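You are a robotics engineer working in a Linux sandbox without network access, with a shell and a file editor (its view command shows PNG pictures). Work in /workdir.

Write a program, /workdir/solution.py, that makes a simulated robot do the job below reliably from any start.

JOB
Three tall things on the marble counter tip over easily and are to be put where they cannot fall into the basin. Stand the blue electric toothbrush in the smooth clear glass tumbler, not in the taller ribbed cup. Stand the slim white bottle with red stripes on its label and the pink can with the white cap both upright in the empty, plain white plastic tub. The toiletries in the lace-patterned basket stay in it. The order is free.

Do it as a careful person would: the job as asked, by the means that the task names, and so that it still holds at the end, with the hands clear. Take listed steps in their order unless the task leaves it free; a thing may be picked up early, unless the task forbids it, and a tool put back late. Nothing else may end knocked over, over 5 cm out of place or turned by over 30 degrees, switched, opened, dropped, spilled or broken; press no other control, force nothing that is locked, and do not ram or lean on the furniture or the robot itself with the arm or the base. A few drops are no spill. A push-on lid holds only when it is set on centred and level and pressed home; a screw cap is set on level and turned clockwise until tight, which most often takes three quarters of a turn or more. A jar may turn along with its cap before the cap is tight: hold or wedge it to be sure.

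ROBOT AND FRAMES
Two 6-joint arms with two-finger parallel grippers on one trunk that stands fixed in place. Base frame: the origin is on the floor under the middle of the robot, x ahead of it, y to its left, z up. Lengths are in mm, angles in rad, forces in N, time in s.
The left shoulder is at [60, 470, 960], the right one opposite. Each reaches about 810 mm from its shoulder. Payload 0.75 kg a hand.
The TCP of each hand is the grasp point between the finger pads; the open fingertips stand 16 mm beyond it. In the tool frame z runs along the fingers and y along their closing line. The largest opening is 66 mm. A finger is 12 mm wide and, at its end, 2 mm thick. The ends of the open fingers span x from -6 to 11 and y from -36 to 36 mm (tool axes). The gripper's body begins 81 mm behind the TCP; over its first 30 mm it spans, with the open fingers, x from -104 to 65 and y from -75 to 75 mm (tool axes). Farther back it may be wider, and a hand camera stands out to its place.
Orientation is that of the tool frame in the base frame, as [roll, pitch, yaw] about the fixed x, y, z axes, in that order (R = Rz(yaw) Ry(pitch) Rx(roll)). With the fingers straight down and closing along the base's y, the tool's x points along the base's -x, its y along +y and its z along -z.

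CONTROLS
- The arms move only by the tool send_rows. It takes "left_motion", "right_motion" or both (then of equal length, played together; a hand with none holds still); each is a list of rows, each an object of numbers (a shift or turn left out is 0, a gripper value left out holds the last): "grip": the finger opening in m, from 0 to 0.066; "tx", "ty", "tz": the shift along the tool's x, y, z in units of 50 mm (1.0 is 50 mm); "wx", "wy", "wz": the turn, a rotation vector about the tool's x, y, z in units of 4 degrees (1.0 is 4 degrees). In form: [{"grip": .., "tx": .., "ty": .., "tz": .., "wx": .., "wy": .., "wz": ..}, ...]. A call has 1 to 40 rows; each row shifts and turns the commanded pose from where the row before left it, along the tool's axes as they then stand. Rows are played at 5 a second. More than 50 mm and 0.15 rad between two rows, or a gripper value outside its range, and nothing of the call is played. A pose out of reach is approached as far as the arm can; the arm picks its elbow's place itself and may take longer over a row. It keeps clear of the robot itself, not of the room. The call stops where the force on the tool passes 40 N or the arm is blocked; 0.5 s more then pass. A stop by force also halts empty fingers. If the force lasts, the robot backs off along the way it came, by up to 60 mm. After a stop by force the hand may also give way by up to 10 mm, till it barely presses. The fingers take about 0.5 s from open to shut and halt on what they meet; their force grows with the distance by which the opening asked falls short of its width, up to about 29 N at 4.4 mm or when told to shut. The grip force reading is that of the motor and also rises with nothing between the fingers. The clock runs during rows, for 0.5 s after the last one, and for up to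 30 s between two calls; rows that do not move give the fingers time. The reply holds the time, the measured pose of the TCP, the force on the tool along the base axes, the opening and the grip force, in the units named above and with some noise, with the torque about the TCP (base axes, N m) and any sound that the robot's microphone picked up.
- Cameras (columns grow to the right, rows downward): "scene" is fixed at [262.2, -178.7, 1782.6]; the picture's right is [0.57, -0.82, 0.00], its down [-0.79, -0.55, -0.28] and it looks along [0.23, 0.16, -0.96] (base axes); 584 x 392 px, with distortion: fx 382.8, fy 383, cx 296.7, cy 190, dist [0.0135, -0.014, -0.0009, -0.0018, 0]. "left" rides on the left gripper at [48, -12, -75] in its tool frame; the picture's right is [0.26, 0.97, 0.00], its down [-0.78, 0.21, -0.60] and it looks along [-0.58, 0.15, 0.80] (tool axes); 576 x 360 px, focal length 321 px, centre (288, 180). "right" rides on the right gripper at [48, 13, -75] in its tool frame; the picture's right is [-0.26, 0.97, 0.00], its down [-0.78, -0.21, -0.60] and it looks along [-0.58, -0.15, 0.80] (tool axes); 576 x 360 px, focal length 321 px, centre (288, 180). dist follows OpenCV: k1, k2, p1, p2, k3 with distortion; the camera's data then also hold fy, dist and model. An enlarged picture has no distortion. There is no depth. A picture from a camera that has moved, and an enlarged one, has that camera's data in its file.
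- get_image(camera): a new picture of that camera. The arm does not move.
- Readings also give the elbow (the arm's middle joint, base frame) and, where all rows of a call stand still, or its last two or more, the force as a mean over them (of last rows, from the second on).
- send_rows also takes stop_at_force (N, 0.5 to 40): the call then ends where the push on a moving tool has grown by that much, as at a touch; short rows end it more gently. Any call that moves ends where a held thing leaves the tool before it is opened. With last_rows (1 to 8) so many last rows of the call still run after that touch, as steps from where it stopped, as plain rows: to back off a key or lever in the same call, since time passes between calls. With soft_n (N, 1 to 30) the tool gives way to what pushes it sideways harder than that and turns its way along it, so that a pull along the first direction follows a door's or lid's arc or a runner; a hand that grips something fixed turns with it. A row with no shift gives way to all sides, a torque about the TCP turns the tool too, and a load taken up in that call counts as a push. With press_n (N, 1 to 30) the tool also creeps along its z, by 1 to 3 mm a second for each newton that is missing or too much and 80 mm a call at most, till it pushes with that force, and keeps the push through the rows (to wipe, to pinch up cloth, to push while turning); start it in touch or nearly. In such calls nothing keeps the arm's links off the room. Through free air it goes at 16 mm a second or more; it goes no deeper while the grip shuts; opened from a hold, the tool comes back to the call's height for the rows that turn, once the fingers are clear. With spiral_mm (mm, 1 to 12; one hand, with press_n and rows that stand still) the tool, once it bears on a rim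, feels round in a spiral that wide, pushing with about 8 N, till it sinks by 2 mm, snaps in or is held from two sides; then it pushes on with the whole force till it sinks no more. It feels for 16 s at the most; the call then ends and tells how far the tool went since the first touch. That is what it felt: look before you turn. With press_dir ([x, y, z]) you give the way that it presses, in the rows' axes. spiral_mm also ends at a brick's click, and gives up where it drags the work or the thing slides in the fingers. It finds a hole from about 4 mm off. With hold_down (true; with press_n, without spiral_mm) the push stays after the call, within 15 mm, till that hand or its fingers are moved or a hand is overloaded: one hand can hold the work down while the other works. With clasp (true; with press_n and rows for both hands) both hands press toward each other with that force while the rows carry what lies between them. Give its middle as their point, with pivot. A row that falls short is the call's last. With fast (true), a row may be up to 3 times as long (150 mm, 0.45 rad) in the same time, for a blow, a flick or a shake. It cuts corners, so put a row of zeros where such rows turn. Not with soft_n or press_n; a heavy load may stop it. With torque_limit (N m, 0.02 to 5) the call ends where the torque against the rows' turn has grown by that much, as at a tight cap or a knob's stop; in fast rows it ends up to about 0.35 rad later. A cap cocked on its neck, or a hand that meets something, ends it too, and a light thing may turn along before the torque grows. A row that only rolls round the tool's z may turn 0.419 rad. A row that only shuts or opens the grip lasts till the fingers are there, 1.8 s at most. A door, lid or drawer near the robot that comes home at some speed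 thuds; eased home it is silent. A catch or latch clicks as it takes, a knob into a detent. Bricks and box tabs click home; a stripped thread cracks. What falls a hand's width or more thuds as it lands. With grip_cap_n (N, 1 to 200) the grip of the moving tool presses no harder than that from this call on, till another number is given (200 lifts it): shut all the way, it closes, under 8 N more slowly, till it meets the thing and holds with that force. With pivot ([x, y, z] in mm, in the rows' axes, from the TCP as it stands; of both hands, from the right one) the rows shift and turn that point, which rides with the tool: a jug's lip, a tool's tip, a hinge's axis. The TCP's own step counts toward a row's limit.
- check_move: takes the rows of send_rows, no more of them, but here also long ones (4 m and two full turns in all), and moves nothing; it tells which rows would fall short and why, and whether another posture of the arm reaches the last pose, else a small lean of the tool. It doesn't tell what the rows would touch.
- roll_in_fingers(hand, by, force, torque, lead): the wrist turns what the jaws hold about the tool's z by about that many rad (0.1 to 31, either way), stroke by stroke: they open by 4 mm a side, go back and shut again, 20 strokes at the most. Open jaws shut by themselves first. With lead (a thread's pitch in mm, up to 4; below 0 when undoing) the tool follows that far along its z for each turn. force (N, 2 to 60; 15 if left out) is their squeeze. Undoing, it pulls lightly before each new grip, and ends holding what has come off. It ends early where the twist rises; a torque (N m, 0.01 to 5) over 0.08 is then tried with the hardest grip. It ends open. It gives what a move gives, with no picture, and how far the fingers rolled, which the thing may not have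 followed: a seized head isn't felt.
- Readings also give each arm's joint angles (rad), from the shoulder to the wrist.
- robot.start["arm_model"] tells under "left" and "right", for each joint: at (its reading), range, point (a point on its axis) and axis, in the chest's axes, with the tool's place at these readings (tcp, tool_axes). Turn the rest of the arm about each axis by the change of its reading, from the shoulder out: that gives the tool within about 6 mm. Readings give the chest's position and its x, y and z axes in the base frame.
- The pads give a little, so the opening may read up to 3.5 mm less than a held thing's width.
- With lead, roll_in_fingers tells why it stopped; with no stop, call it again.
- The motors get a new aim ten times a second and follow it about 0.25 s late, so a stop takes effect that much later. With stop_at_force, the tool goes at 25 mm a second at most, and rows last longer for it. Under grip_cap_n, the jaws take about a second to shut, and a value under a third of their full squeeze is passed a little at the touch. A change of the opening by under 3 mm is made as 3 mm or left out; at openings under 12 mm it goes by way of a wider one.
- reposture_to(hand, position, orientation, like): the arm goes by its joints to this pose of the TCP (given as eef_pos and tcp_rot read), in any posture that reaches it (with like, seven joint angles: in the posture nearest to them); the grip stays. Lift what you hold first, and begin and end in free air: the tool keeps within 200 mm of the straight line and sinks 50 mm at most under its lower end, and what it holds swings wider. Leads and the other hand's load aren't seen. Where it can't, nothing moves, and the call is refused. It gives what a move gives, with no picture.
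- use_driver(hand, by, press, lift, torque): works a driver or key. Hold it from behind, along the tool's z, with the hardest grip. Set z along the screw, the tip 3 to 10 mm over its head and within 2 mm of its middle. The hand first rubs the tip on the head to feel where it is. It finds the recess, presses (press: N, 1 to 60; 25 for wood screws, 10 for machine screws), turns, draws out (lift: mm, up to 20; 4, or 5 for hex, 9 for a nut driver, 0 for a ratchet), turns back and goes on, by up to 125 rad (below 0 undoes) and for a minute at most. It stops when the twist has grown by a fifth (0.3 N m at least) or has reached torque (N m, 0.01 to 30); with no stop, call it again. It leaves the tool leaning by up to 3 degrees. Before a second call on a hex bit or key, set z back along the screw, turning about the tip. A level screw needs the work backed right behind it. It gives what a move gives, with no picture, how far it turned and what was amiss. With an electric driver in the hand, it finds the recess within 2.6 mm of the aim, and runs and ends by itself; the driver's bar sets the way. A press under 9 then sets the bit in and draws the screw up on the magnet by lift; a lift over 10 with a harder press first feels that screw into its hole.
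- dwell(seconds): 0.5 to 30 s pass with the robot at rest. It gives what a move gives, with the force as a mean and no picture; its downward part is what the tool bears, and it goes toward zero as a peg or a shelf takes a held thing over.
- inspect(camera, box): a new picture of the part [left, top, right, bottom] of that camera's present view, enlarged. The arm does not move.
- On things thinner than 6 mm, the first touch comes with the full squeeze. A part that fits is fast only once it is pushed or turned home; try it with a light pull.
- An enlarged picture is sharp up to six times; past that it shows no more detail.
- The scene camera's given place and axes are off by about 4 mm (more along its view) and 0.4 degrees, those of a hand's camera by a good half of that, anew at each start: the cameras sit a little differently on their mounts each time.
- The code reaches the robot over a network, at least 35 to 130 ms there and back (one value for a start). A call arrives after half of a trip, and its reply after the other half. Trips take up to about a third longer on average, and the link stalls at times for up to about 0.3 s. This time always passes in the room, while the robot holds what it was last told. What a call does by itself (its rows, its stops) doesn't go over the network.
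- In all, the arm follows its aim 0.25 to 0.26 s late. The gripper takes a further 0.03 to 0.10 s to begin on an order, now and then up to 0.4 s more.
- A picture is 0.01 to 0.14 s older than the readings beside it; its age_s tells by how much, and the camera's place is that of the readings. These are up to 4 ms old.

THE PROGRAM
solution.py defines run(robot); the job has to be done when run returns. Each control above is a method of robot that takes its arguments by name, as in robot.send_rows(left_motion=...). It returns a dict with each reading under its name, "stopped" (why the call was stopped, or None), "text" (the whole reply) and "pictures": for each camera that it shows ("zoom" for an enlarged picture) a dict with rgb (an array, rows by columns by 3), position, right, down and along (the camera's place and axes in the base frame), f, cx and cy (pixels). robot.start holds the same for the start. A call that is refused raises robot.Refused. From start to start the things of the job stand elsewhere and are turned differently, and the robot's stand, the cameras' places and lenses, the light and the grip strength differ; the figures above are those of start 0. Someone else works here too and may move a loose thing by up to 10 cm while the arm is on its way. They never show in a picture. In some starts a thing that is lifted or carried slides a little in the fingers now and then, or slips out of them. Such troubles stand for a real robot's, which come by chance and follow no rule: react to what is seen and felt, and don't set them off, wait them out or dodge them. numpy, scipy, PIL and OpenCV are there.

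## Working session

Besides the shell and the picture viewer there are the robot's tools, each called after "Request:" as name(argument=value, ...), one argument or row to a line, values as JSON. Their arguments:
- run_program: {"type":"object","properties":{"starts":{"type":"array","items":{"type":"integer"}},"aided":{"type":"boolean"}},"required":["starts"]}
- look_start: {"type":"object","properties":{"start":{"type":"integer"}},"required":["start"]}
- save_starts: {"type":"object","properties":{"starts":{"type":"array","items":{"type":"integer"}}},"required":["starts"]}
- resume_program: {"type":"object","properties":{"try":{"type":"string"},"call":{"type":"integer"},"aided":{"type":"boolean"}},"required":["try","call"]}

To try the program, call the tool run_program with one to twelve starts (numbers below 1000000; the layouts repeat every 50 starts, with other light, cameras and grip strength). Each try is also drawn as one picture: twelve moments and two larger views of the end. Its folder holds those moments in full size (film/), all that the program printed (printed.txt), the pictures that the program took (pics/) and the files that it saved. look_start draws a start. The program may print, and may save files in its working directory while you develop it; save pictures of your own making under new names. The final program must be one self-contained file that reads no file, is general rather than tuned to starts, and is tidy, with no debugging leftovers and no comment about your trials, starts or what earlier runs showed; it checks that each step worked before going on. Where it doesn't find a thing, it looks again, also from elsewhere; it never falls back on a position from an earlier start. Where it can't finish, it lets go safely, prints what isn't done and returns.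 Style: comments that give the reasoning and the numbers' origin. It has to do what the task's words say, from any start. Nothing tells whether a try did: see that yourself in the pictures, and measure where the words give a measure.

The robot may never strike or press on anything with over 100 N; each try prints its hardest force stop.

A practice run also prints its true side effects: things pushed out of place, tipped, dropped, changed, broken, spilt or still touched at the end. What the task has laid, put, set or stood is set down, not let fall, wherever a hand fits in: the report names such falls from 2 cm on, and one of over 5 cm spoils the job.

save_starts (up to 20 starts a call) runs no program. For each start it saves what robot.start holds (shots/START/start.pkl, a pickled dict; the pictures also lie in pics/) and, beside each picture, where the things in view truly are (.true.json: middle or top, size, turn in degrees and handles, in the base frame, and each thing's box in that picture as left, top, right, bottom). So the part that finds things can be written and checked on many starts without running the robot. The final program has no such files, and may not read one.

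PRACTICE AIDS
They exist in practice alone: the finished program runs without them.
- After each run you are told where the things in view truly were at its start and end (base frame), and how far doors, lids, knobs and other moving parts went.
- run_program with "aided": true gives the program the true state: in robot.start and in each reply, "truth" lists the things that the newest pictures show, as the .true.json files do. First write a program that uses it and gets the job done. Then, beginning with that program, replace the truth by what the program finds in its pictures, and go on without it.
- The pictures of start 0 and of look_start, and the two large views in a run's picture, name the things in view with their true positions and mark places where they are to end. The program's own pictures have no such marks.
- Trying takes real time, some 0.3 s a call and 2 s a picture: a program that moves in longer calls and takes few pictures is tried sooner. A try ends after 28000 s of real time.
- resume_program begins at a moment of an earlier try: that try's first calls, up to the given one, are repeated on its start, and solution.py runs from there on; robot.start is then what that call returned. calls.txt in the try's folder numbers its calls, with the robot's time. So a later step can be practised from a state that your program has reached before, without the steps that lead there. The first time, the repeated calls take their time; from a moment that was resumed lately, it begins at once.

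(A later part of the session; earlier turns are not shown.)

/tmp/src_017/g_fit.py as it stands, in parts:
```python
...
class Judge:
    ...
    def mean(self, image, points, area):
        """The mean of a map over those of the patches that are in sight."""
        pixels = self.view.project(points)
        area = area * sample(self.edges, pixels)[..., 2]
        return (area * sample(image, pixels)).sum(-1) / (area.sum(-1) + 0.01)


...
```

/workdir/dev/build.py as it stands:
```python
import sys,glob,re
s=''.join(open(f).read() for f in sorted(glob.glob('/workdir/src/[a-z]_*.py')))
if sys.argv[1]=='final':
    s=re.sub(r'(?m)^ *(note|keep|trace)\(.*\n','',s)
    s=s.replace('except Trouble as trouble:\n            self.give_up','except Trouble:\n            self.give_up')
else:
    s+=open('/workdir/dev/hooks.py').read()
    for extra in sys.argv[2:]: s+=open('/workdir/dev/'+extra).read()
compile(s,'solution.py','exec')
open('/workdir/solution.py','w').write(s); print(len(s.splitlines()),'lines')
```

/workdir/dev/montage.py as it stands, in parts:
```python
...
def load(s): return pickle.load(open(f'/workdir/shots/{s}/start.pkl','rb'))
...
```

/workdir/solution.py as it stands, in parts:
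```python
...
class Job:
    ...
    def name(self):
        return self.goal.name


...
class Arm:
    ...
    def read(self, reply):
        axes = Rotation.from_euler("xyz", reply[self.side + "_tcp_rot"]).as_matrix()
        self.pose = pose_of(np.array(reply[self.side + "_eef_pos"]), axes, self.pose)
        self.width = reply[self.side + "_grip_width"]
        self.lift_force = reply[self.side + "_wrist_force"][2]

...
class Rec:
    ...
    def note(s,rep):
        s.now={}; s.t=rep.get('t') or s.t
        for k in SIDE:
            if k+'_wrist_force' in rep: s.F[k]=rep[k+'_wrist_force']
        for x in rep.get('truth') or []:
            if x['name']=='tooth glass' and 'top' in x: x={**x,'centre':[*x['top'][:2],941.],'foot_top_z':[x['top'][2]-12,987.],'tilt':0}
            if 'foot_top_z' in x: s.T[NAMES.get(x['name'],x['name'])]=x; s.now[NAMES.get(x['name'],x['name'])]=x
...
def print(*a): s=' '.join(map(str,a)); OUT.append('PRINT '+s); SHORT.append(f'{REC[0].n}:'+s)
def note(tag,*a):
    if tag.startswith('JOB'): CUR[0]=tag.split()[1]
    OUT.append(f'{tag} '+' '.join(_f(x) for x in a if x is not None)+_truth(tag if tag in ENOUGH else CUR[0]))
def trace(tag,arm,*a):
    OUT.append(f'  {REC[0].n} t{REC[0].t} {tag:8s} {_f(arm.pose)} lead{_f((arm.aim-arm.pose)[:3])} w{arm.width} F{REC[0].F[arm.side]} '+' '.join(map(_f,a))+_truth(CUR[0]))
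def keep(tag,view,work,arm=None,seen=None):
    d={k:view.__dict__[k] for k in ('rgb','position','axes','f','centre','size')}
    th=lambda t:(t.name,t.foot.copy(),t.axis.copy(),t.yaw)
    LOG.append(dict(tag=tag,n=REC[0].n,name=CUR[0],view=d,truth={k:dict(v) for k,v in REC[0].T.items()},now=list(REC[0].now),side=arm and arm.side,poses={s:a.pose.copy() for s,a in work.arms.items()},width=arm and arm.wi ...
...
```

```bash
cd /workdir; cat src/k_work.py; cat dev/hooks.py
```

```text
# ---------------------------------------------------------------------------
# The work
# ---------------------------------------------------------------------------

# How far a hand's camera searches (sideways, along, away): at first by the arm's whole
# error, then by what that changes in a short step.
WIDE, NARROW = (33, 32, 25), (9, 9, 9)
# Least quality of a fit in a hand's picture: half the usual. The bottle is white before
# white, and dull in the hand's shadow.
SIGHTED = {"brush": 0.16, "bottle": 0.08, "can": 0.17}
EMPTY = 2.5  # a smaller opening holds nothing; the brush's neck reads 4 at the least
# High over the counter's front edge, whence the hands' cameras look down on it.
LOOKOUT = {side: np.array([280.0, 130.0 * s, 1180.0, -0.1 * s, 1.35, 0.0])
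           for side, s in SIDE.items()}


@dataclass
class Hold:
    """A thing in the fingers: how it was taken, and how far it has slid down since."""
    first: Thing  # in tool axes
    taken: np.ndarray  # the hand's pose, as read
    slide: float = 0.0

    def slid_by(self, slide):
        return self.first.moved(-slide * self.first.axis)

    @property
    def thing(self):
        return self.slid_by(self.slide)

    @property
    def lowest(self):
        """Spheres round the thing if it slid on as far as it can."""
        return load_spheres(self.slid_by(SLIDE_ROOM[self.first.name]))

    def pose_for(self, job):
        """The pose, as the arm reads it, at which the thing is at the job's goal."""
        error = (self.taken - job.take) * [1, 1, 1, 0, 1, 1]
        # The arm's share of the error turns with the hand, the scene camera's does not.
        error[:3] = turned(error[:3], 0.7 * (job.put[3] - job.take[3]))
        return shifted(job.put + error, self.slide * job.goal.axis)


def squared(pose, axis):
    """The nearest pose whose fingers close square to an axis."""
    _, y, z = axes_of(pose).T
    y = unit(y - (y @ axis) * axis)
    x = unit(np.cross(y, z))
    return pose_of(pose[:3], np.column_stack([x, y, np.cross(x, y)]), pose)


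class Work:
    def __init__(self, robot):
        self.robot = robot
        self.arms = {side: Arm(robot, side) for side in SIDE}
        self.scene_camera = View(robot.start["pictures"]["scene"])
        self.shift = None
        self.things = {}
        self.stood = set()  # what a hand's camera has seen standing in its vessel
        self.slipped = set()  # what has fallen from the fingers and not been taken up since
        self.failed = []
        self.stops = 0  # by force, in the present move

    # -- Looking ------------------------------------------------------------

    def counter_view(self):
        """All of the counter that a thing may be on, with room for any shift at first."""
        if self.shift is None:
            return enlarge(self.robot, (300, -450, COUNTER), (820, 430, COUNTER + 220), tiles=2)
        x, y = self.shift
        return enlarge(self.robot, (x + 290, y - 370, COUNTER), (x + 810, y + 320, COUNTER + 220), 2)

    def survey(self):
        """Finds everything afresh, with the arms out of the way."""
        self.park()
        view = self.counter_view()
        if self.shift is None:
            self.shift = find_shift(view)
        known, self.things = self.things, find_things(view, self.shift, self.things)
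        keep("survey", view, self)
        for name in self.stood - self.things.keys():
            # Little may show of a thing in a vessel, so no sight of it is no sign of harm.
            if HOME[name] in self.things and is_in(known[name].foot, self.things[HOME[name]]):
                self.things[name] = known[name]
        self.stood &= self.things.keys()
        for arm in self.arms.values():
            if len(self.things) < len(ENOUGH):
                self.look_with(arm, known)

    def look_with(self, arm, known):
        """Adds what a hand's camera finds of the missing things."""
        try:
            self.travel(arm, LOOKOUT[arm.side])
        except Trouble:
            return
        view = arm.picture()
        keep("lookout", view, self, arm)
        hand = [part[len(FOREARM_SPHERES) + len(PALM) + 1:] for part in arm_spheres(arm.side, arm.pose)[:2]]
        # This camera is off by some degrees, which shows as another shift of the room.
        shift = find_shift(view)
        error = np.array([*(shift - self.shift), 0])
        expected = {name: thing.moved(error) for name, thing in {**known, **self.things}.items()}
        # With the fingers across it, its picture also lends itself more to chance fits.
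        found = find_things(view, shift, expected, 1 - sphere_mask(view, *hand), doubt=0.08)
        both = [found[name].foot - self.things[name].foot for name in found.keys() & self.things.keys()]
        error = np.median(both + [error], 0) * [1, 1, 0]
        self.things = {**{name: thing.moved(-error) for name, thing in found.items()}, **self.things}
        self.park()

    def free_view(self, view, arm, pose, load=None):
        """1 where the arm, at a pose, hides nothing in the scene camera's picture."""
        centres, radii, _ = arm_spheres(arm.side, pose, arm.width, load)
        return 1 - sphere_mask(view, centres - arm.error, radii + 10)

    def check_unmoved(self, arm):
        view = self.counter_view()
        seen = self.free_view(view, arm, arm.pose)
        now = find_things(view, self.shift, self.things, seen, fallen=False)
        keep("pre_scene", view, self, arm)
        moved = [name for name, old in self.things.items() if name in now and old.upright
                 and np.linalg.norm(now[name].foot - old.foot) > 18]
        if moved:
            self.things.update({name: now[name] for name in moved})
            raise Trouble(f"the {' and the '.join(moved)} moved")

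    def vessel_moved(self, arm, hold):
        """Looks at the vessel that the thing is going into, and notes where it is now."""
        old = self.things[HOME[hold.thing.name]]
        view = enlarge(self.robot, old.foot - (170, 170, -40), old.foot + (170, 170, 100))
        seen = self.free_view(view, arm, arm.pose, load_spheres(hold.thing))
        new = find_vessel(view, self.shift, old.name, old, seen)
        keep("hover_scene", view, self, arm)
        if new is None:
            raise Trouble(f"the {old.name} is no longer where it was")
        turn = wrap(2 * (new.yaw - old.yaw)) / 2
        if np.linalg.norm(new.foot - old.foot) < 7 and abs(turn) < 0.1:
            return False
        for name, thing in self.things.items():
            if name in HOME and is_in(thing.foot, old):
                self.things[name] = replace(thing, foot=new.foot + turned(thing.foot - old.foot, turn))
        self.things[old.name] = new
        return True

    def sight(self, arm, job, guess, reach, proof=1.0):
        view = arm.picture()
        seen, quality = locate_close(view, guess, job.grip.height, reach, lean=0.12)
        note("sight", quality, seen, seen.at(job.grip.height) - guess.at(job.grip.height))
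        keep("sight", view, self, arm, seen)
        if quality < proof * SIGHTED[job.name]:
            raise Unseen(f"the {job.name} is not before the fingers")
        return seen

    def first_sight(self, arm, job):
        """A hand that is higher than it reads sees too little; it then tries lower down."""
        thing = self.things[job.name]
        try:
            return self.sight(arm, job, thing, WIDE)
        except Unseen:
            lower = shifted(arm.pose, -25 * thing.axis)
            if clearance(arm.side, lower, self.solids(arm))[0] < 0:
                raise
        for _ in range(2):
            arm.step_to(lower)
        return self.sight(arm, job, thing, WIDE)

    def check_hold(self, arm, job, hold):
        """Looks whether the thing is still there, and notes how far it has slid."""
        view, name = arm.picture(), job.name
        if arm.width < EMPTY:
            raise Trouble(f"the {name} slipped out")
        half = SLIDE_ROOM[name] / 2
        guess = arm.in_base_axes(hold.slid_by(half - 3))
        seen, quality = locate_close(view, guess, job.grip.height, (3, half + 6, 9), lean=0.08)
        keep("held", view, self, arm, seen)
        # With only the slide unknown, even a dull fit in the hand's shadow tells it well.
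        if quality > 0.02:
            held = arm.in_tool_axes(seen)
            hold.slide = hold.first.foot @ hold.first.axis - held.foot @ held.axis
        note("hold", quality, hold.slide, np.degrees(arm.in_tool_axes(seen).axis - hold.first.axis), arm.width)

    # -- Moving -------------------------------------------------------------

    def solids(self, arm, without=()):
        """What is in the way, placed as this arm's readings have it."""
        solids = gather(fixtures(self.shift), self.things, without)
        solids[:, :3] += arm.error
        return solids

    def way(self, arm, goal, solids, hold=None, urgent=False):
        """A clear path from where the tool is; a held thing stays upright on it."""
        opening, load, slid = OPEN, None, None
        if hold:
            opening, load, slid = arm.width, load_spheres(hold.thing), hold.lowest
        path, gap = route(arm.side, arm.pose, goal, solids, opening, load, slid)
        ends = clearance(arm.side, path[[0, -1]], solids, opening, load)[0]
        note("way", gap, None, ends)
        if gap < min(5, ends.min() - 3) and not urgent:
            raise Trouble("there is no clear way")
        return path

    def travel(self, arm, goal, urgent=False, opening=OPEN):
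        """Moves the empty hand. The command's lead over the tool is given up on the way."""
        path = self.way(arm, goal, self.solids(arm), urgent=urgent)
        arm.follow(path + np.linspace(arm.aim - path[0], 0, len(path)), FREE, grip=opening)

    def park(self):
        for side, arm in self.arms.items():
            for _ in range(3):
                if path_steps(np.array([arm.pose, PARK[side]]))[0] < 70:
                    break
                try:
                    if self.shift is None:
                        # Nothing has been seen yet: first back from the counter, over all on it.
                        x, y, z, yaw, _, bank = arm.aim
                        arm.go(np.array([x - 70, y, max(z, PARK[side][2]), yaw, 1.4, bank]), FREE)
                        arm.go(PARK[side], FREE, grip=OPEN)
                    else:
                        self.travel(arm, PARK[side], urgent=True)
                except Stopped as stop:
                    print(stop)
            arm.error = np.zeros(3)

    def despite_friction(self, arm, move, *arguments):
        """Makes a move. Near full stretch, friction alone may pass for a push and stop it."""
        try:
            move(*arguments)
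        except Stopped as stop:
            self.stops += 1
            if self.stops > 3 or arm.width < EMPTY:
                raise
            print(stop)

    def rise(self, arm, height):
        """Goes straight up. Friction may swallow the first 35 mm of the command."""
        goal = raised(arm.side, arm.pose, height + 5)
        for _ in range(6):
            self.despite_friction(arm, arm.step_to, goal)
            trace("rise", arm)
            if arm.pose[2] > goal[2] - 10:
                return
        raise Trouble("the arm does not rise")

    def withdraw(self, arm, thing, width):
        """Opens, and draws the fingers back from a thing the way they came in."""
        arm.grip(width, rows=4)
        trace("open", arm)
        # A little upward, since friction lets the hand sag as it draws in.
        arm.shift(8 * UP - STAND_OFF * way_in(arm.pose, thing.axis))
        trace("back", arm)

    # -- Taking and setting down --------------------------------------------

    def approach(self, arm, job):
        """Brings the open fingers round a thing, steered by the hand's camera."""
        thing, seen = self.things[job.name], self.first_sight(arm, job)
        for count in range(9):
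            error = seen.at(job.grip.height) - thing.at(job.grip.height)
            if np.linalg.norm(error) > 50:  # no arm is that far off: the fit is on the wall
                raise Unseen(f"the {job.name} is not before the fingers")
            arm.error = error
            goal = squared(shifted(job.take, arm.error), seen.axis)
            miss, (_, closing, _) = (goal - arm.pose)[:3], axes_of(arm.pose).T
            trace("approach", arm, goal - arm.pose)
            ahead, aside, along = np.abs([square_to(seen.axis, goal), closing, seen.axis] @ miss)
            askew = abs(closing @ seen.axis)
            # Friction may not let the hand come to rest any nearer: in time, less will do.
            if max(ahead / 4, aside / 3, along / 5, askew / 0.03) < (1 if count < 6 else 2):
                return seen
            # At 42 mm the tips are still clear of the can; at 16 they are beside its middle.
            distance = 42 if ahead > 52 or (ahead > 28 and aside > 5) else 16 if ahead > 28 else 0
            arm.step_to(backed_off(goal, thing.axis, distance))
            if np.linalg.norm((arm.aim - arm.pose)[:3]) > 30:  # friction accounts for 23 at most
                raise Trouble("the hand is blocked")
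            # The hand shades a fallen thing, and the tub's wall may hide much of it.
            seen = self.sight(arm, job, seen, NARROW, proof=1.0 if thing.upright else 0.5)
        raise Trouble("the hand does not get to its place")

    def take(self, arm, job):
        thing, height = self.things[job.name], job.grip.height
        self.travel(arm, backed_off(job.take, thing.axis, STAND_OFF), opening=job.grip.opening)
        self.check_unmoved(arm)
        try:
            held = arm.in_tool_axes(self.approach(arm, job))
            # Closing centres the thing between the pads and sets it square to them.
            axis, point = unit(held.axis * [1, 0, 1]), held.at(height)
            hold = Hold(Thing(job.name, point * [1, 0, 1] - height * axis, axis),
                        shifted(arm.pose, point[1] * axes_of(arm.pose)[:, 1]))
            arm.grip(0, rows=8)
            trace("shut", arm)
            width = 2 * radius_at(job.name, height)
            if not max(width - 8, EMPTY) < arm.width < width + 9:
                raise Trouble(f"the fingers did not close on the {job.name}")
        except Trouble:
            self.withdraw(arm, thing, job.grip.opening)
            raise
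        return hold

    def carry(self, arm, job, hold):
        """Brings the thing over its goal; gives the job, which a moved vessel changes."""
        to_vessel, looked = in_vessel(job.goal), False
        for _ in range(20):
            hover = shifted(hold.pose_for(job), headroom(job.goal) * UP)
            # Over a vessel it must be high enough to move sideways; else any height will do.
            if np.linalg.norm((hover - arm.pose) * [2, 2, to_vessel, HAND, HAND, HAND]) < 30:
                return job
            solids = self.solids(arm, [job.name])
            path = self.way(arm, hover, solids, hold)
            # It goes in legs of 180 mm, with a look at the hold after each; of 25 mm
            # where a slide would make the foot catch something.
            exposed = load_gap(path, hold.lowest, solids)[1:] < 3
            level = np.linalg.norm(np.diff(path[:, :2], axis=0), axis=-1)
            end = np.searchsorted(np.cumsum(np.maximum(path_steps(path) / 180, exposed * level / 25)), 1)
            if to_vessel and not looked and (look := self.last_look(arm, hold, path)) <= end:
                end, looked = look, True
            if end:
                # The command keeps its lead over the tool, which friction still asks for.
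                self.despite_friction(arm, arm.follow, path[:end + 1] + arm.aim - path[0], CARRY)
                trace("carried", arm, end, exposed.sum(), path[min(end, len(path) - 1)] - arm.pose)
                self.check_hold(arm, job, hold)
            if to_vessel and looked and self.vessel_moved(arm, hold):
                solids = gather(fixtures(self.shift), self.things, [job.name])
                job, looked = redirected(job, spots_for(job.name, self.things), solids), False
                if job is None:
                    raise Trouble("the vessel has moved out of this hand's reach")
        raise Trouble("the hand does not get to its place")

    def last_look(self, arm, hold, path):
        """The last point of a path, short of the rim, at which the vessel is in sight."""
        vessel, load = self.things[HOME[hold.thing.name]], load_spheres(hold.thing)
        rim = self.scene_camera.project(rim_of(vessel))
        for index in range(len(path) - 1, 0, -3):
            foot = path[index, :3] + axes_of(path[index]) @ hold.thing.foot - arm.error
            near = np.linalg.norm((rim_of(vessel) - foot)[..., :2], axis=-1).min() < 40
            if not near and not is_in(foot, vessel):
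                if sample(self.free_view(self.scene_camera, arm, path[index], load), rim).mean() > 0.6:
                    return index
        return 0

    def sink(self, arm, goal):
        """Goes down to goal or beyond, till the command goes on and the soft arm does not."""
        pushed = 0.0
        for _ in range(30):
            left = arm.pose[2] - goal[2]
            # Friction alone halts the arm for some 12 mm of command, for up to 36 where it
            # turns round, and reads as up to 9 N. The higher up, the likelier it is that.
            # From some 23 N on, the fingers would slide down the thing.
            firm = arm.lift_force > (8 if pushed > max(10 + 2 * left, 12) else 14)
            if firm or pushed > 38 or left < -28:
                break
            step = (goal - arm.pose) * (0.7 if left > 6 and not pushed else 0)
            step[2] = -np.clip(left / 2.5, 5, 16)
            height = arm.pose[2]
            arm.go(arm.aim + step)
            sunk = height - arm.pose[2]
            pushed = 0.0 if sunk > -0.3 * step[2] else pushed - step[2] - sunk
            trace("lower", arm, arm.pose - goal, pushed)
        if firm or pushed:
            arm.shift(max(pushed, 12 * firm) * UP)  # else the hand would drop as it lets go
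        return firm or pushed > 0

    def set_down(self, arm, job, hold):
        """Carries the thing to its goal and leaves it there; gives it as the arm has it."""
        job = self.carry(arm, job, hold)
        borne = self.sink(arm, hold.pose_for(job))
        if abs(arm.pose[2] - hold.pose_for(job)[2]) > 15:
            self.check_hold(arm, job, hold)  # a slide may account for it
        # The arm's error in height changes by up to 17 mm from place to place.
        if not borne or abs(arm.pose[2] - hold.pose_for(job)[2]) > 28:
            raise Trouble(f"the {job.name} does not come to rest at its place")
        left = arm.in_base_axes(hold.thing)
        self.things[job.name] = job.goal
        self.withdraw(arm, job.goal, job.grip.release)
        return left

    def aside(self, job):
        """The job with the free marble nearest to the thing's old place for its end."""
        thing = self.things[job.name]
        solids = gather(fixtures(self.shift), self.things, [job.name])
        if gap_to(solids, thing.at([45]), 0) > 26:
            return replace(job, put=job.take, goal=thing)
        for spot in spare_spots(thing.foot, self.shift, solids):
            if other := redirected(job, [spot], solids):
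                return other
        raise Trouble("there is no free place in reach")

    def give_up(self, arm, job, hold):
        """Stands the thing on free marble, or else lowers it till it rests, and lets go."""
        try:
            if arm.width > EMPTY and self.things[job.name].upright:
                foot = arm.in_base_axes(hold.thing).foot - arm.error
                vessel = self.things[HOME[job.name]]
                under_hover = COUNTER + RIM[vessel.name] + HOVER - foot[2]
                if under_hover > 0 and is_in(foot, vessel, margin=-30):
                    self.rise(arm, under_hover)
                self.set_down(arm, self.aside(job), hold)
                return
        except Trouble as trouble:
            print(trouble)
        held = arm.in_base_axes(hold.thing).moved(-arm.error)
        self.things[job.name] = Thing(job.name, footing(held.foot, self.things), UP)
        try:
            if arm.width > EMPTY:
                self.sink(arm, shifted(arm.pose, self.things[job.name].foot - held.foot))
            else:
                self.slipped.add(job.name)
        finally:
            self.withdraw(arm, held, job.grip.release)

    def move(self, job):
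        arm, self.stops = self.arms[job.side], 0
        self.stood.discard(job.name)
        self.slipped.discard(job.name)
        hold = self.take(arm, job)
        try:
            self.rise(arm, headroom(self.things[job.name]))
            self.check_hold(arm, job, hold)
            # So near the counter, a new grip costs little; a second slide could lose it.
            if hold.slide > 8 and in_vessel(job.goal) and self.failures(job.name) < 2:
                raise Trouble(f"the {job.name} slid in the fingers")
            left = self.set_down(arm, job, hold)
        except Trouble as trouble:
            note("TROUBLE " + str(trouble), 0, None)
            self.give_up(arm, job, hold)
            raise
        seen = self.sight(arm, job, left, (20, 12, 20))
        self.things[job.name] = self.things[job.name].moved((seen.foot - left.foot) * [1, 1, 0])
        if in_vessel(job.goal):
            self.stood.add(job.name)

    # -- The whole job ------------------------------------------------------

    def at_home(self, name):
        """Whether a thing stands in its vessel. The brush may lean on the tumbler's rim."""
        thing, vessel = self.things.get(name), self.things.get(HOME[name])
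        return bool(thing and vessel and is_in(thing.foot, vessel)
                    and (thing.upright or name == "brush" and thing.axis[2] > 0.8))

    def undone(self):
        """What has fallen into its vessel may sit badly there: it is set down anew."""
        return [name for name in HOME if not self.at_home(name) or name in self.slipped]

    def failures(self, name):
        return sum(job.name == name for job in self.failed)

    def next_job(self):
        def cost(job):
            # What has gone wrong is rather tried another way.
            alike = [(o.name, o.side, o.take[4]) == (job.name, job.side, job.take[4])
                     for o in self.failed]
            return job.cost + 0.15 * sum(alike) ** 2

        room = fixtures(self.shift)
        todo = [name for name in self.undone()
                if {name, HOME[name]} <= self.things.keys() and self.failures(name) < 7]
        # Nothing is put into a vessel in which something lies.
        barred = {HOME[name] for name in self.undone() if name in self.things
                  and not self.things[name].upright and in_vessel(self.things[name])}
        ready = [name for name in todo if self.things[name].upright and HOME[name] not in barred]
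        jobs = plan(ready, room, self.things)
        for name in todo:
            if not self.things[name].upright:
                # A fallen thing may roll away: it goes first, unless it is hemmed in.
                options = rescues(self.things[name], self.shift, gather(room, self.things, [name]))
                jobs += [replace(job, cost=job.cost - 3) for job in options]
        return min(jobs, key=cost, default=None)

    def do(self):
        self.survey()
        idle = 0
        for _ in range(18):  # three moves, and five times as many for mishaps
            if not self.undone() or idle > 2:
                break
            job = self.next_job()
            idle = 0 if job else idle + 1
            try:
                if job:
                    note("JOB " + job.name + " " + job.side, job.cost, None, job.take, job.put, job.grip.height, job.goal)
                    self.move(job)
            except Trouble as trouble:
                print(f"{trouble}; looking again")
                self.failed.append(job)
                if isinstance(trouble, Unseen):
                    self.park()
                    del self.things[job.name]  # its old place is to count for nothing
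            self.survey()
        for name in self.undone():
            fault = "was not set down" if self.at_home(name) else "is not seen standing"
            print(f"Not done: the {name} {fault} in the {HOME[name]}.")


def run(robot):
    Work(robot).do()


# ---- development hooks ----
import pickle, builtins, time, traceback
NAMES={'electric toothbrush':'brush','colour developer bottle':'bottle','hair mousse can':'can','white plastic tub':'tub','tooth glass':'glass'}
OUT=[]; LOG=[]; SHORT=[]; REC=[None]
class Rec:
    def __init__(s,r): s.r=r; s.start=r.start; s.Refused=r.Refused; s.T={}; s.t=0; s.n=0; s.F={}; s.note(r.start)
    def note(s,rep):
        s.now={}; s.t=rep.get('t') or s.t
        for k in SIDE:
            if k+'_wrist_force' in rep: s.F[k]=rep[k+'_wrist_force']
        for x in rep.get('truth') or []:
            if x['name']=='tooth glass' and 'top' in x: x={**x,'centre':[*x['top'][:2],941.],'foot_top_z':[x['top'][2]-12,987.],'tilt':0}
            if 'foot_top_z' in x: s.T[NAMES.get(x['name'],x['name'])]=x; s.now[NAMES.get(x['name'],x['name'])]=x
    def __getattr__(s,n):
        def f(**k):
            rep=getattr(s.r,n)(**k); s.n+=1; s.note(rep)
            if rep.get('stopped'): OUT.append(f'   STOP {rep["stopped"]}')
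            for l in rep['text'].split('\n'):
                if 'sound' in l or 'reach' in l or 'heard' in l: OUT.append('   TXT '+l); SHORT.append(f'{s.n}:'+l[:60])
            return rep
        return f
def _f(x):
    if isinstance(x,Thing): return f'{x.name}@{x.foot.round(1)} ax{np.degrees(x.axis[:2]).round(1)}'+(f' yaw{np.degrees(x.yaw):.0f}' if x.name=='tub' else '')
    if isinstance(x,np.ndarray): return str((x*([1,1,1,57.3,57.3,57.3] if x.shape==(6,) else 1)).round(1))
    if isinstance(x,(float,np.floating)): return f'{x:.2f}'
    return str(x)
def _truth(name):
    x=REC[0].now.get(name)
    return f' T{x["centre"]} tilt {x["tilt"]} z{x["foot_top_z"]}' if x else ''
CUR=[None]
def print(*a): s=' '.join(map(str,a)); OUT.append('PRINT '+s); SHORT.append(f'{REC[0].n}:'+s)
def note(tag,*a):
    if tag.startswith('JOB'): CUR[0]=tag.split()[1]
    OUT.append(f'{tag} '+' '.join(_f(x) for x in a if x is not None)+_truth(tag if tag in ENOUGH else CUR[0]))
def trace(tag,arm,*a):
    OUT.append(f'  {REC[0].n} t{REC[0].t} {tag:8s} {_f(arm.pose)} lead{_f((arm.aim-arm.pose)[:3])} w{arm.width} F{REC[0].F[arm.side]} '+' '.join(map(_f,a))+_truth(CUR[0]))
def keep(tag,view,work,arm=None,seen=None):
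    d={k:view.__dict__[k] for k in ('rgb','position','axes','f','centre','size')}
    th=lambda t:(t.name,t.foot.copy(),t.axis.copy(),t.yaw)
    LOG.append(dict(tag=tag,n=REC[0].n,name=CUR[0],view=d,truth={k:dict(v) for k,v in REC[0].T.items()},now=list(REC[0].now),side=arm and arm.side,poses={s:a.pose.copy() for s,a in work.arms.items()},width=arm and arm.width,error=arm and arm.error.copy(),shift=work.shift,things={k:th(t) for k,t in work.things.items()},seen=seen and th(seen)))
_run=run
def run(robot):
    np.set_printoptions(suppress=True,linewidth=200)
    REC[0]=robot=Rec(robot); t0=time.process_time()
    try:
        if 'before' in globals(): before(robot)
        _run(robot)
    except Exception:
        OUT.append(traceback.format_exc()); SHORT.append(traceback.format_exc()[-500:])
    finally:
        pickle.dump(LOG,open('log.pkl','wb')); open('trace.txt','w').write('\n'.join(OUT))
        builtins.print(f'cpu {time.process_time()-t0:.0f}',' | '.join(SHORT)[:900])
```

```bash
cd /workdir; cp -r src /tmp/src_018; cat dev/ed.py; python dev/build.py final; awk 'length>100 {print FILENAME":"FNR": "length": "$0}' solution.py
cat > dev/lint.py <<'E'
import ast,sys,re,collections
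s=open('/workdir/solution.py').read(); t=ast.parse(s)
loads=collections.Counter(n.id for n in ast.walk(t) if isinstance(n,ast.Name) and isinstance(n.ctx,ast.Load))
attrs=collections.Counter(n.attr for n in ast.walk(t) if isinstance(n,ast.Attribute) and isinstance(n.ctx,ast.Load))
for n in t.body:
    names=[]
    if isinstance(n,(ast.FunctionDef,ast.ClassDef)): names=[n.name]
    elif isinstance(n,(ast.Import,ast.ImportFrom)): names=[a.asname or a.name for a in n.names]
    elif isinstance(n,ast.Assign): names=[x.id for tt in n.targets for x in ast.walk(tt) if isinstance(x,ast.Name)]
    for k in names:
        if not loads[k] and k!='run': print('unused global',k)
    if isinstance(n,ast.ClassDef):
        for m in n.body:
            if isinstance(m,ast.FunctionDef) and not attrs[m.name] and not m.name.startswith('__'): print('unused method',n.name,m.name)
for n in ast.walk(t):
    if isinstance(n,ast.Attribute) and isinstance(n.ctx,ast.Store) and not attrs[n.attr]: print('unused attr',n.attr,n.lineno)
    if isinstance(n,ast.FunctionDef):
        L={x.id for x in ast.walk(n) if isinstance(x,ast.Name) and isinstance(x.ctx,ast.Load)}
        S={x.id for x in ast.walk(n) if isinstance(x,ast.Name) and isinstance(x.ctx,ast.Store)}|{a.arg for a in n.args.args}|{x.name for x in ast.walk(n) if isinstance(x,ast.ExceptHandler) and x.name}
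        for k in S-L-{'_','self'}: print('unused local',n.name,k)
for i,l in enumerate(s.split('\n'),1):
    if len(l)>100: print('long',i,len(l))
    if l!=l.rstrip(): print('trailing',i)
if '\n\n\n\n' in s: print('3 blank lines')
for w in ('note(','keep(','trace(','truth','trial','debug'):
    if w in s: print('word',w)
E
python dev/lint.py | grep -v ^long
```

```text
class F:
    def __init__(s,p): s.p='/workdir/src/'+p; s.s=open(s.p).read()
    def __enter__(s): return s
    def __exit__(s,t,*a):
        if t is None: open(s.p,'w').write(s.s)
    def rep(s,a,b):
        assert s.s.count(a)==1,(s.s.count(a),a)
        s.s=s.s.replace(a,b)
    def between(s,a,b,new):
        i=s.s.index(a); j=s.s.index(b,i); s.s=s.s[:i]+new+s.s[j:]
1861 lines
solution.py:297: 110:     excess = np.linalg.norm(level, axis=-1, keepdims=True) - np.sqrt(span ** 2 - (out[..., 2:] + height) ** 2)
solution.py:367: 101:         return ((steps + 5) * (0.02 + danger[..., 1:])).sum(-1) + (2 * spin + 10 * spin ** 2).sum(-1)
solution.py:591: 102:         jobs = [job for grip in FALLEN_GRIPS[name] for job in jobs_for(thing, goal, grip, solids)[:2]]
solution.py:713: 109:         self.send(np.tile(self.aim, (rows + 1, 1)), np.linspace(self.width, width, rows)[[*range(rows), -1]])
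solution.py:750: 106:         return image[..., 0] - image[..., 1], image[..., 2] - image[..., 1], ramp(image.max(-1), 3.5, 4.2)
solution.py:1045: 114:     steps = np.array([0.022, 0.022, 0.075, 0, 0]) * np.linalg.norm(centre - view.position) + [0, 0, 0, 0.05, 0.03]
solution.py:1278: 101:             fit, sight = shape_fit(judge, name, feet, np.tile(UP, (len(feet), 1)), things.get("tub"))
solution.py:1458: 101:         return enlarge(self.robot, (x + 290, y - 370, COUNTER), (x + 810, y + 320, COUNTER + 220), 2)
solution.py:1483: 108:         hand = [part[len(FOREARM_SPHERES) + len(PALM) + 1:] for part in arm_spheres(arm.side, arm.pose)[:2]]
solution.py:1490: 104:         both = [found[name].foot - self.things[name].foot for name in found.keys() & self.things.keys()]
solution.py:1492: 101:         self.things = {**{name: thing.moved(-error) for name, thing in found.items()}, **self.things}
solution.py:1523: 103:                 self.things[name] = replace(thing, foot=new.foot + turned(thing.foot - old.foot, turn))
solution.py:1685: 105:             end = np.searchsorted(np.cumsum(np.maximum(path_steps(path) / 180, exposed * level / 25)), 1)
solution.py:1707: 103:                 if sample(self.free_view(self.scene_camera, arm, path[index], load), rim).mean() > 0.6:
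unused global lru_cache
unused local solids_of z
3 blank lines
```

```bash
cd /workdir; ls shots | tr '\n' ' '; python - <<'E'
import json,glob,collections,numpy as np
D=collections.defaultdict(list)
for d in sorted(glob.glob('shots/*')):
    fs=glob.glob(d+'/pics/*scene*.true.json')
    if not fs: continue
    j=json.load(open(fs[0]))
    L=j if isinstance(j,list) else j.get('things') or j.get('truth') or j
    T={x['name']:x for x in L}
    ref=[k for k in T if 'basket' in k]
    if not ref: continue
    r=np.array(T[ref[0]].get('centre') or T[ref[0]].get('top'))
    for k,x in T.items():
        c=x.get('centre') or x.get('top')
        if c: D[k].append(np.array(c)-r)
for k,v in D.items():
    v=np.array(v); print(k,len(v),v.mean(0).round(),v.std(0).round(1))
E
```

```text
0 1 10 11 12 13 14 15 16 17 18 19 2 20 21 22 24 25 26 27 28 29 3 30 31 32 33 34 35 4 5 6 7 8 9 
```

```bash
cd /workdir; ls shots/0 shots/0/pics; python - <<'E'
import json,glob
f=glob.glob('shots/0/pics/*scene*true*')[0]
j=json.load(open(f)); print(str(j)[:1500])
E
```

```text
shots/0:
pics
start.pkl

shots/0/pics:
000_left.json
000_left.png
000_left.true.json
000_right.json
000_right.png
000_right.true.json
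000_scene.json
000_scene.png
000_scene.true.json
{'time_s': 0.0, 'things': [{'name': 'electric toothbrush', 'centre': [409.0, -196.0, 1002.0], 'size': [31.0, 31.0, 215.0], 'yaw': 86.0, 'tilt': 0, 'foot_top_z': [895.0, 1110.0], 'box': [333, 231, 354, 256]}, {'name': 'tooth glass', 'top': [593.0, -194.0, 907.0], 'size': [49.0, 49.0], 'yaw': 0.0}, {'name': 'colour developer bottle', 'centre': [572.0, 104.0, 966.0], 'size': [44.0, 44.0, 142.0], 'yaw': 161.0, 'tilt': 0, 'foot_top_z': [895.0, 1037.0], 'box': [263, 96, 284, 136]}, {'name': 'white plastic tub', 'top': [436.0, -54.0, 899.0], 'size': [99.0, 134.0], 'yaw': -110.0}, {'name': 'hair mousse can', 'centre': [630.0, -105.0, 985.0], 'size': [46.0, 45.0, 180.0], 'yaw': 41.0, 'tilt': 0, 'foot_top_z': [895.0, 1075.0], 'box': [348, 114, 381, 163]}, {'name': 'electric toothbrush head', 'centre': [421.0, -197.0, 1103.0], 'moves': 'turns', 'axis': [-1.0, 0.07, 0.0], 'pivot': [415.0, -197.0, 1103.0], 'now': -0.0, 'shut_open': [0.0, 360.0], 'box': [351, 225, 359, 232]}, {'name': 'white plastic tub', 'centre': [436.0, -54.0, 934.0], 'size': [115.0, 150.0, 78.0], 'yaw': -110.0, 'tilt': 0, 'foot_top_z': [895.0, 973.0], 'box': [253, 160, 338, 239]}, {'name': 'tooth glass', 'centre': [593.0, -194.0, 941.0], 'size': [80.0, 78.0, 92.0], 'yaw': 0.0, 'tilt': 0, 'foot_top_z': [895.0, 987.0], 'box': [365, 157, 407, 200]}, {'name': 'hair gel tube', 'centre': [712.0, 64.0, 1015.0], 'size': [66.0, 46.0, 232.0], 'yaw': -135.0, 'tilt': 0, 'foot_top_z': [899.0, 1131.0], 'box': [310, 23, 329, 103]}, {
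```

```bash
cd /workdir; python - <<'E'
import json,glob,collections,numpy as np
D=collections.defaultdict(list)
for d in sorted(glob.glob('shots/*')):
    j=json.load(open(d+'/pics/000_scene.true.json'))
    T={x['name']:x for x in j['things'] if 'centre' in x}
    if 'hair gel tube' not in T: print('no ref',d); continue
    r=np.array(T['hair gel tube']['centre'])
    for k,x in T.items():
        D[k].append(np.array(x['centre'])-r)
for k,v in D.items():
    v=np.array(v); print(k,len(v),v.mean(0).round(),v.std(0).round(1))
E
```

```text
no ref shots/13
no ref shots/14
no ref shots/15
no ref shots/20
no ref shots/22
no ref shots/25
no ref shots/26
no ref shots/28
no ref shots/30
no ref shots/34
no ref shots/7
no ref shots/8
no ref shots/9
electric toothbrush 22 [-259. -235.  -13.] [40.6 31.4  0. ]
colour developer bottle 22 [-150.  111.  -49.] [41.  54.4  0. ]
hair mousse can 22 [ -64. -129.  -30.] [43.2 67.4  0. ]
electric toothbrush head 22 [-261. -237.   88.] [43.7 35.9  0. ]
white plastic tub 22 [-244.  -92.  -81.] [20.7 19.7  0. ]
tooth glass 20 [-147. -240.  -74.] [29.8 14.2  0. ]
hair gel tube 22 [0. 0. 0.] [0. 0. 0.]
deodorant stick 14 [  2.  79. -30.] [0. 0. 0.]
electric toothbrush button 17 [-264. -238.  -30.] [47.5 40.1  0. ]
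washing machine power key 2 [-490. -843. -247.] [0.5 0.  0. ]
dental floss card 3 [  7. 144. -47.] [0. 0. 0.]
hair colour box 2 [  -77. -1109.   -43.] [0. 0. 0.]
washing machine half load key 1 [-531. -843. -247.] [0. 0. 0.]
```

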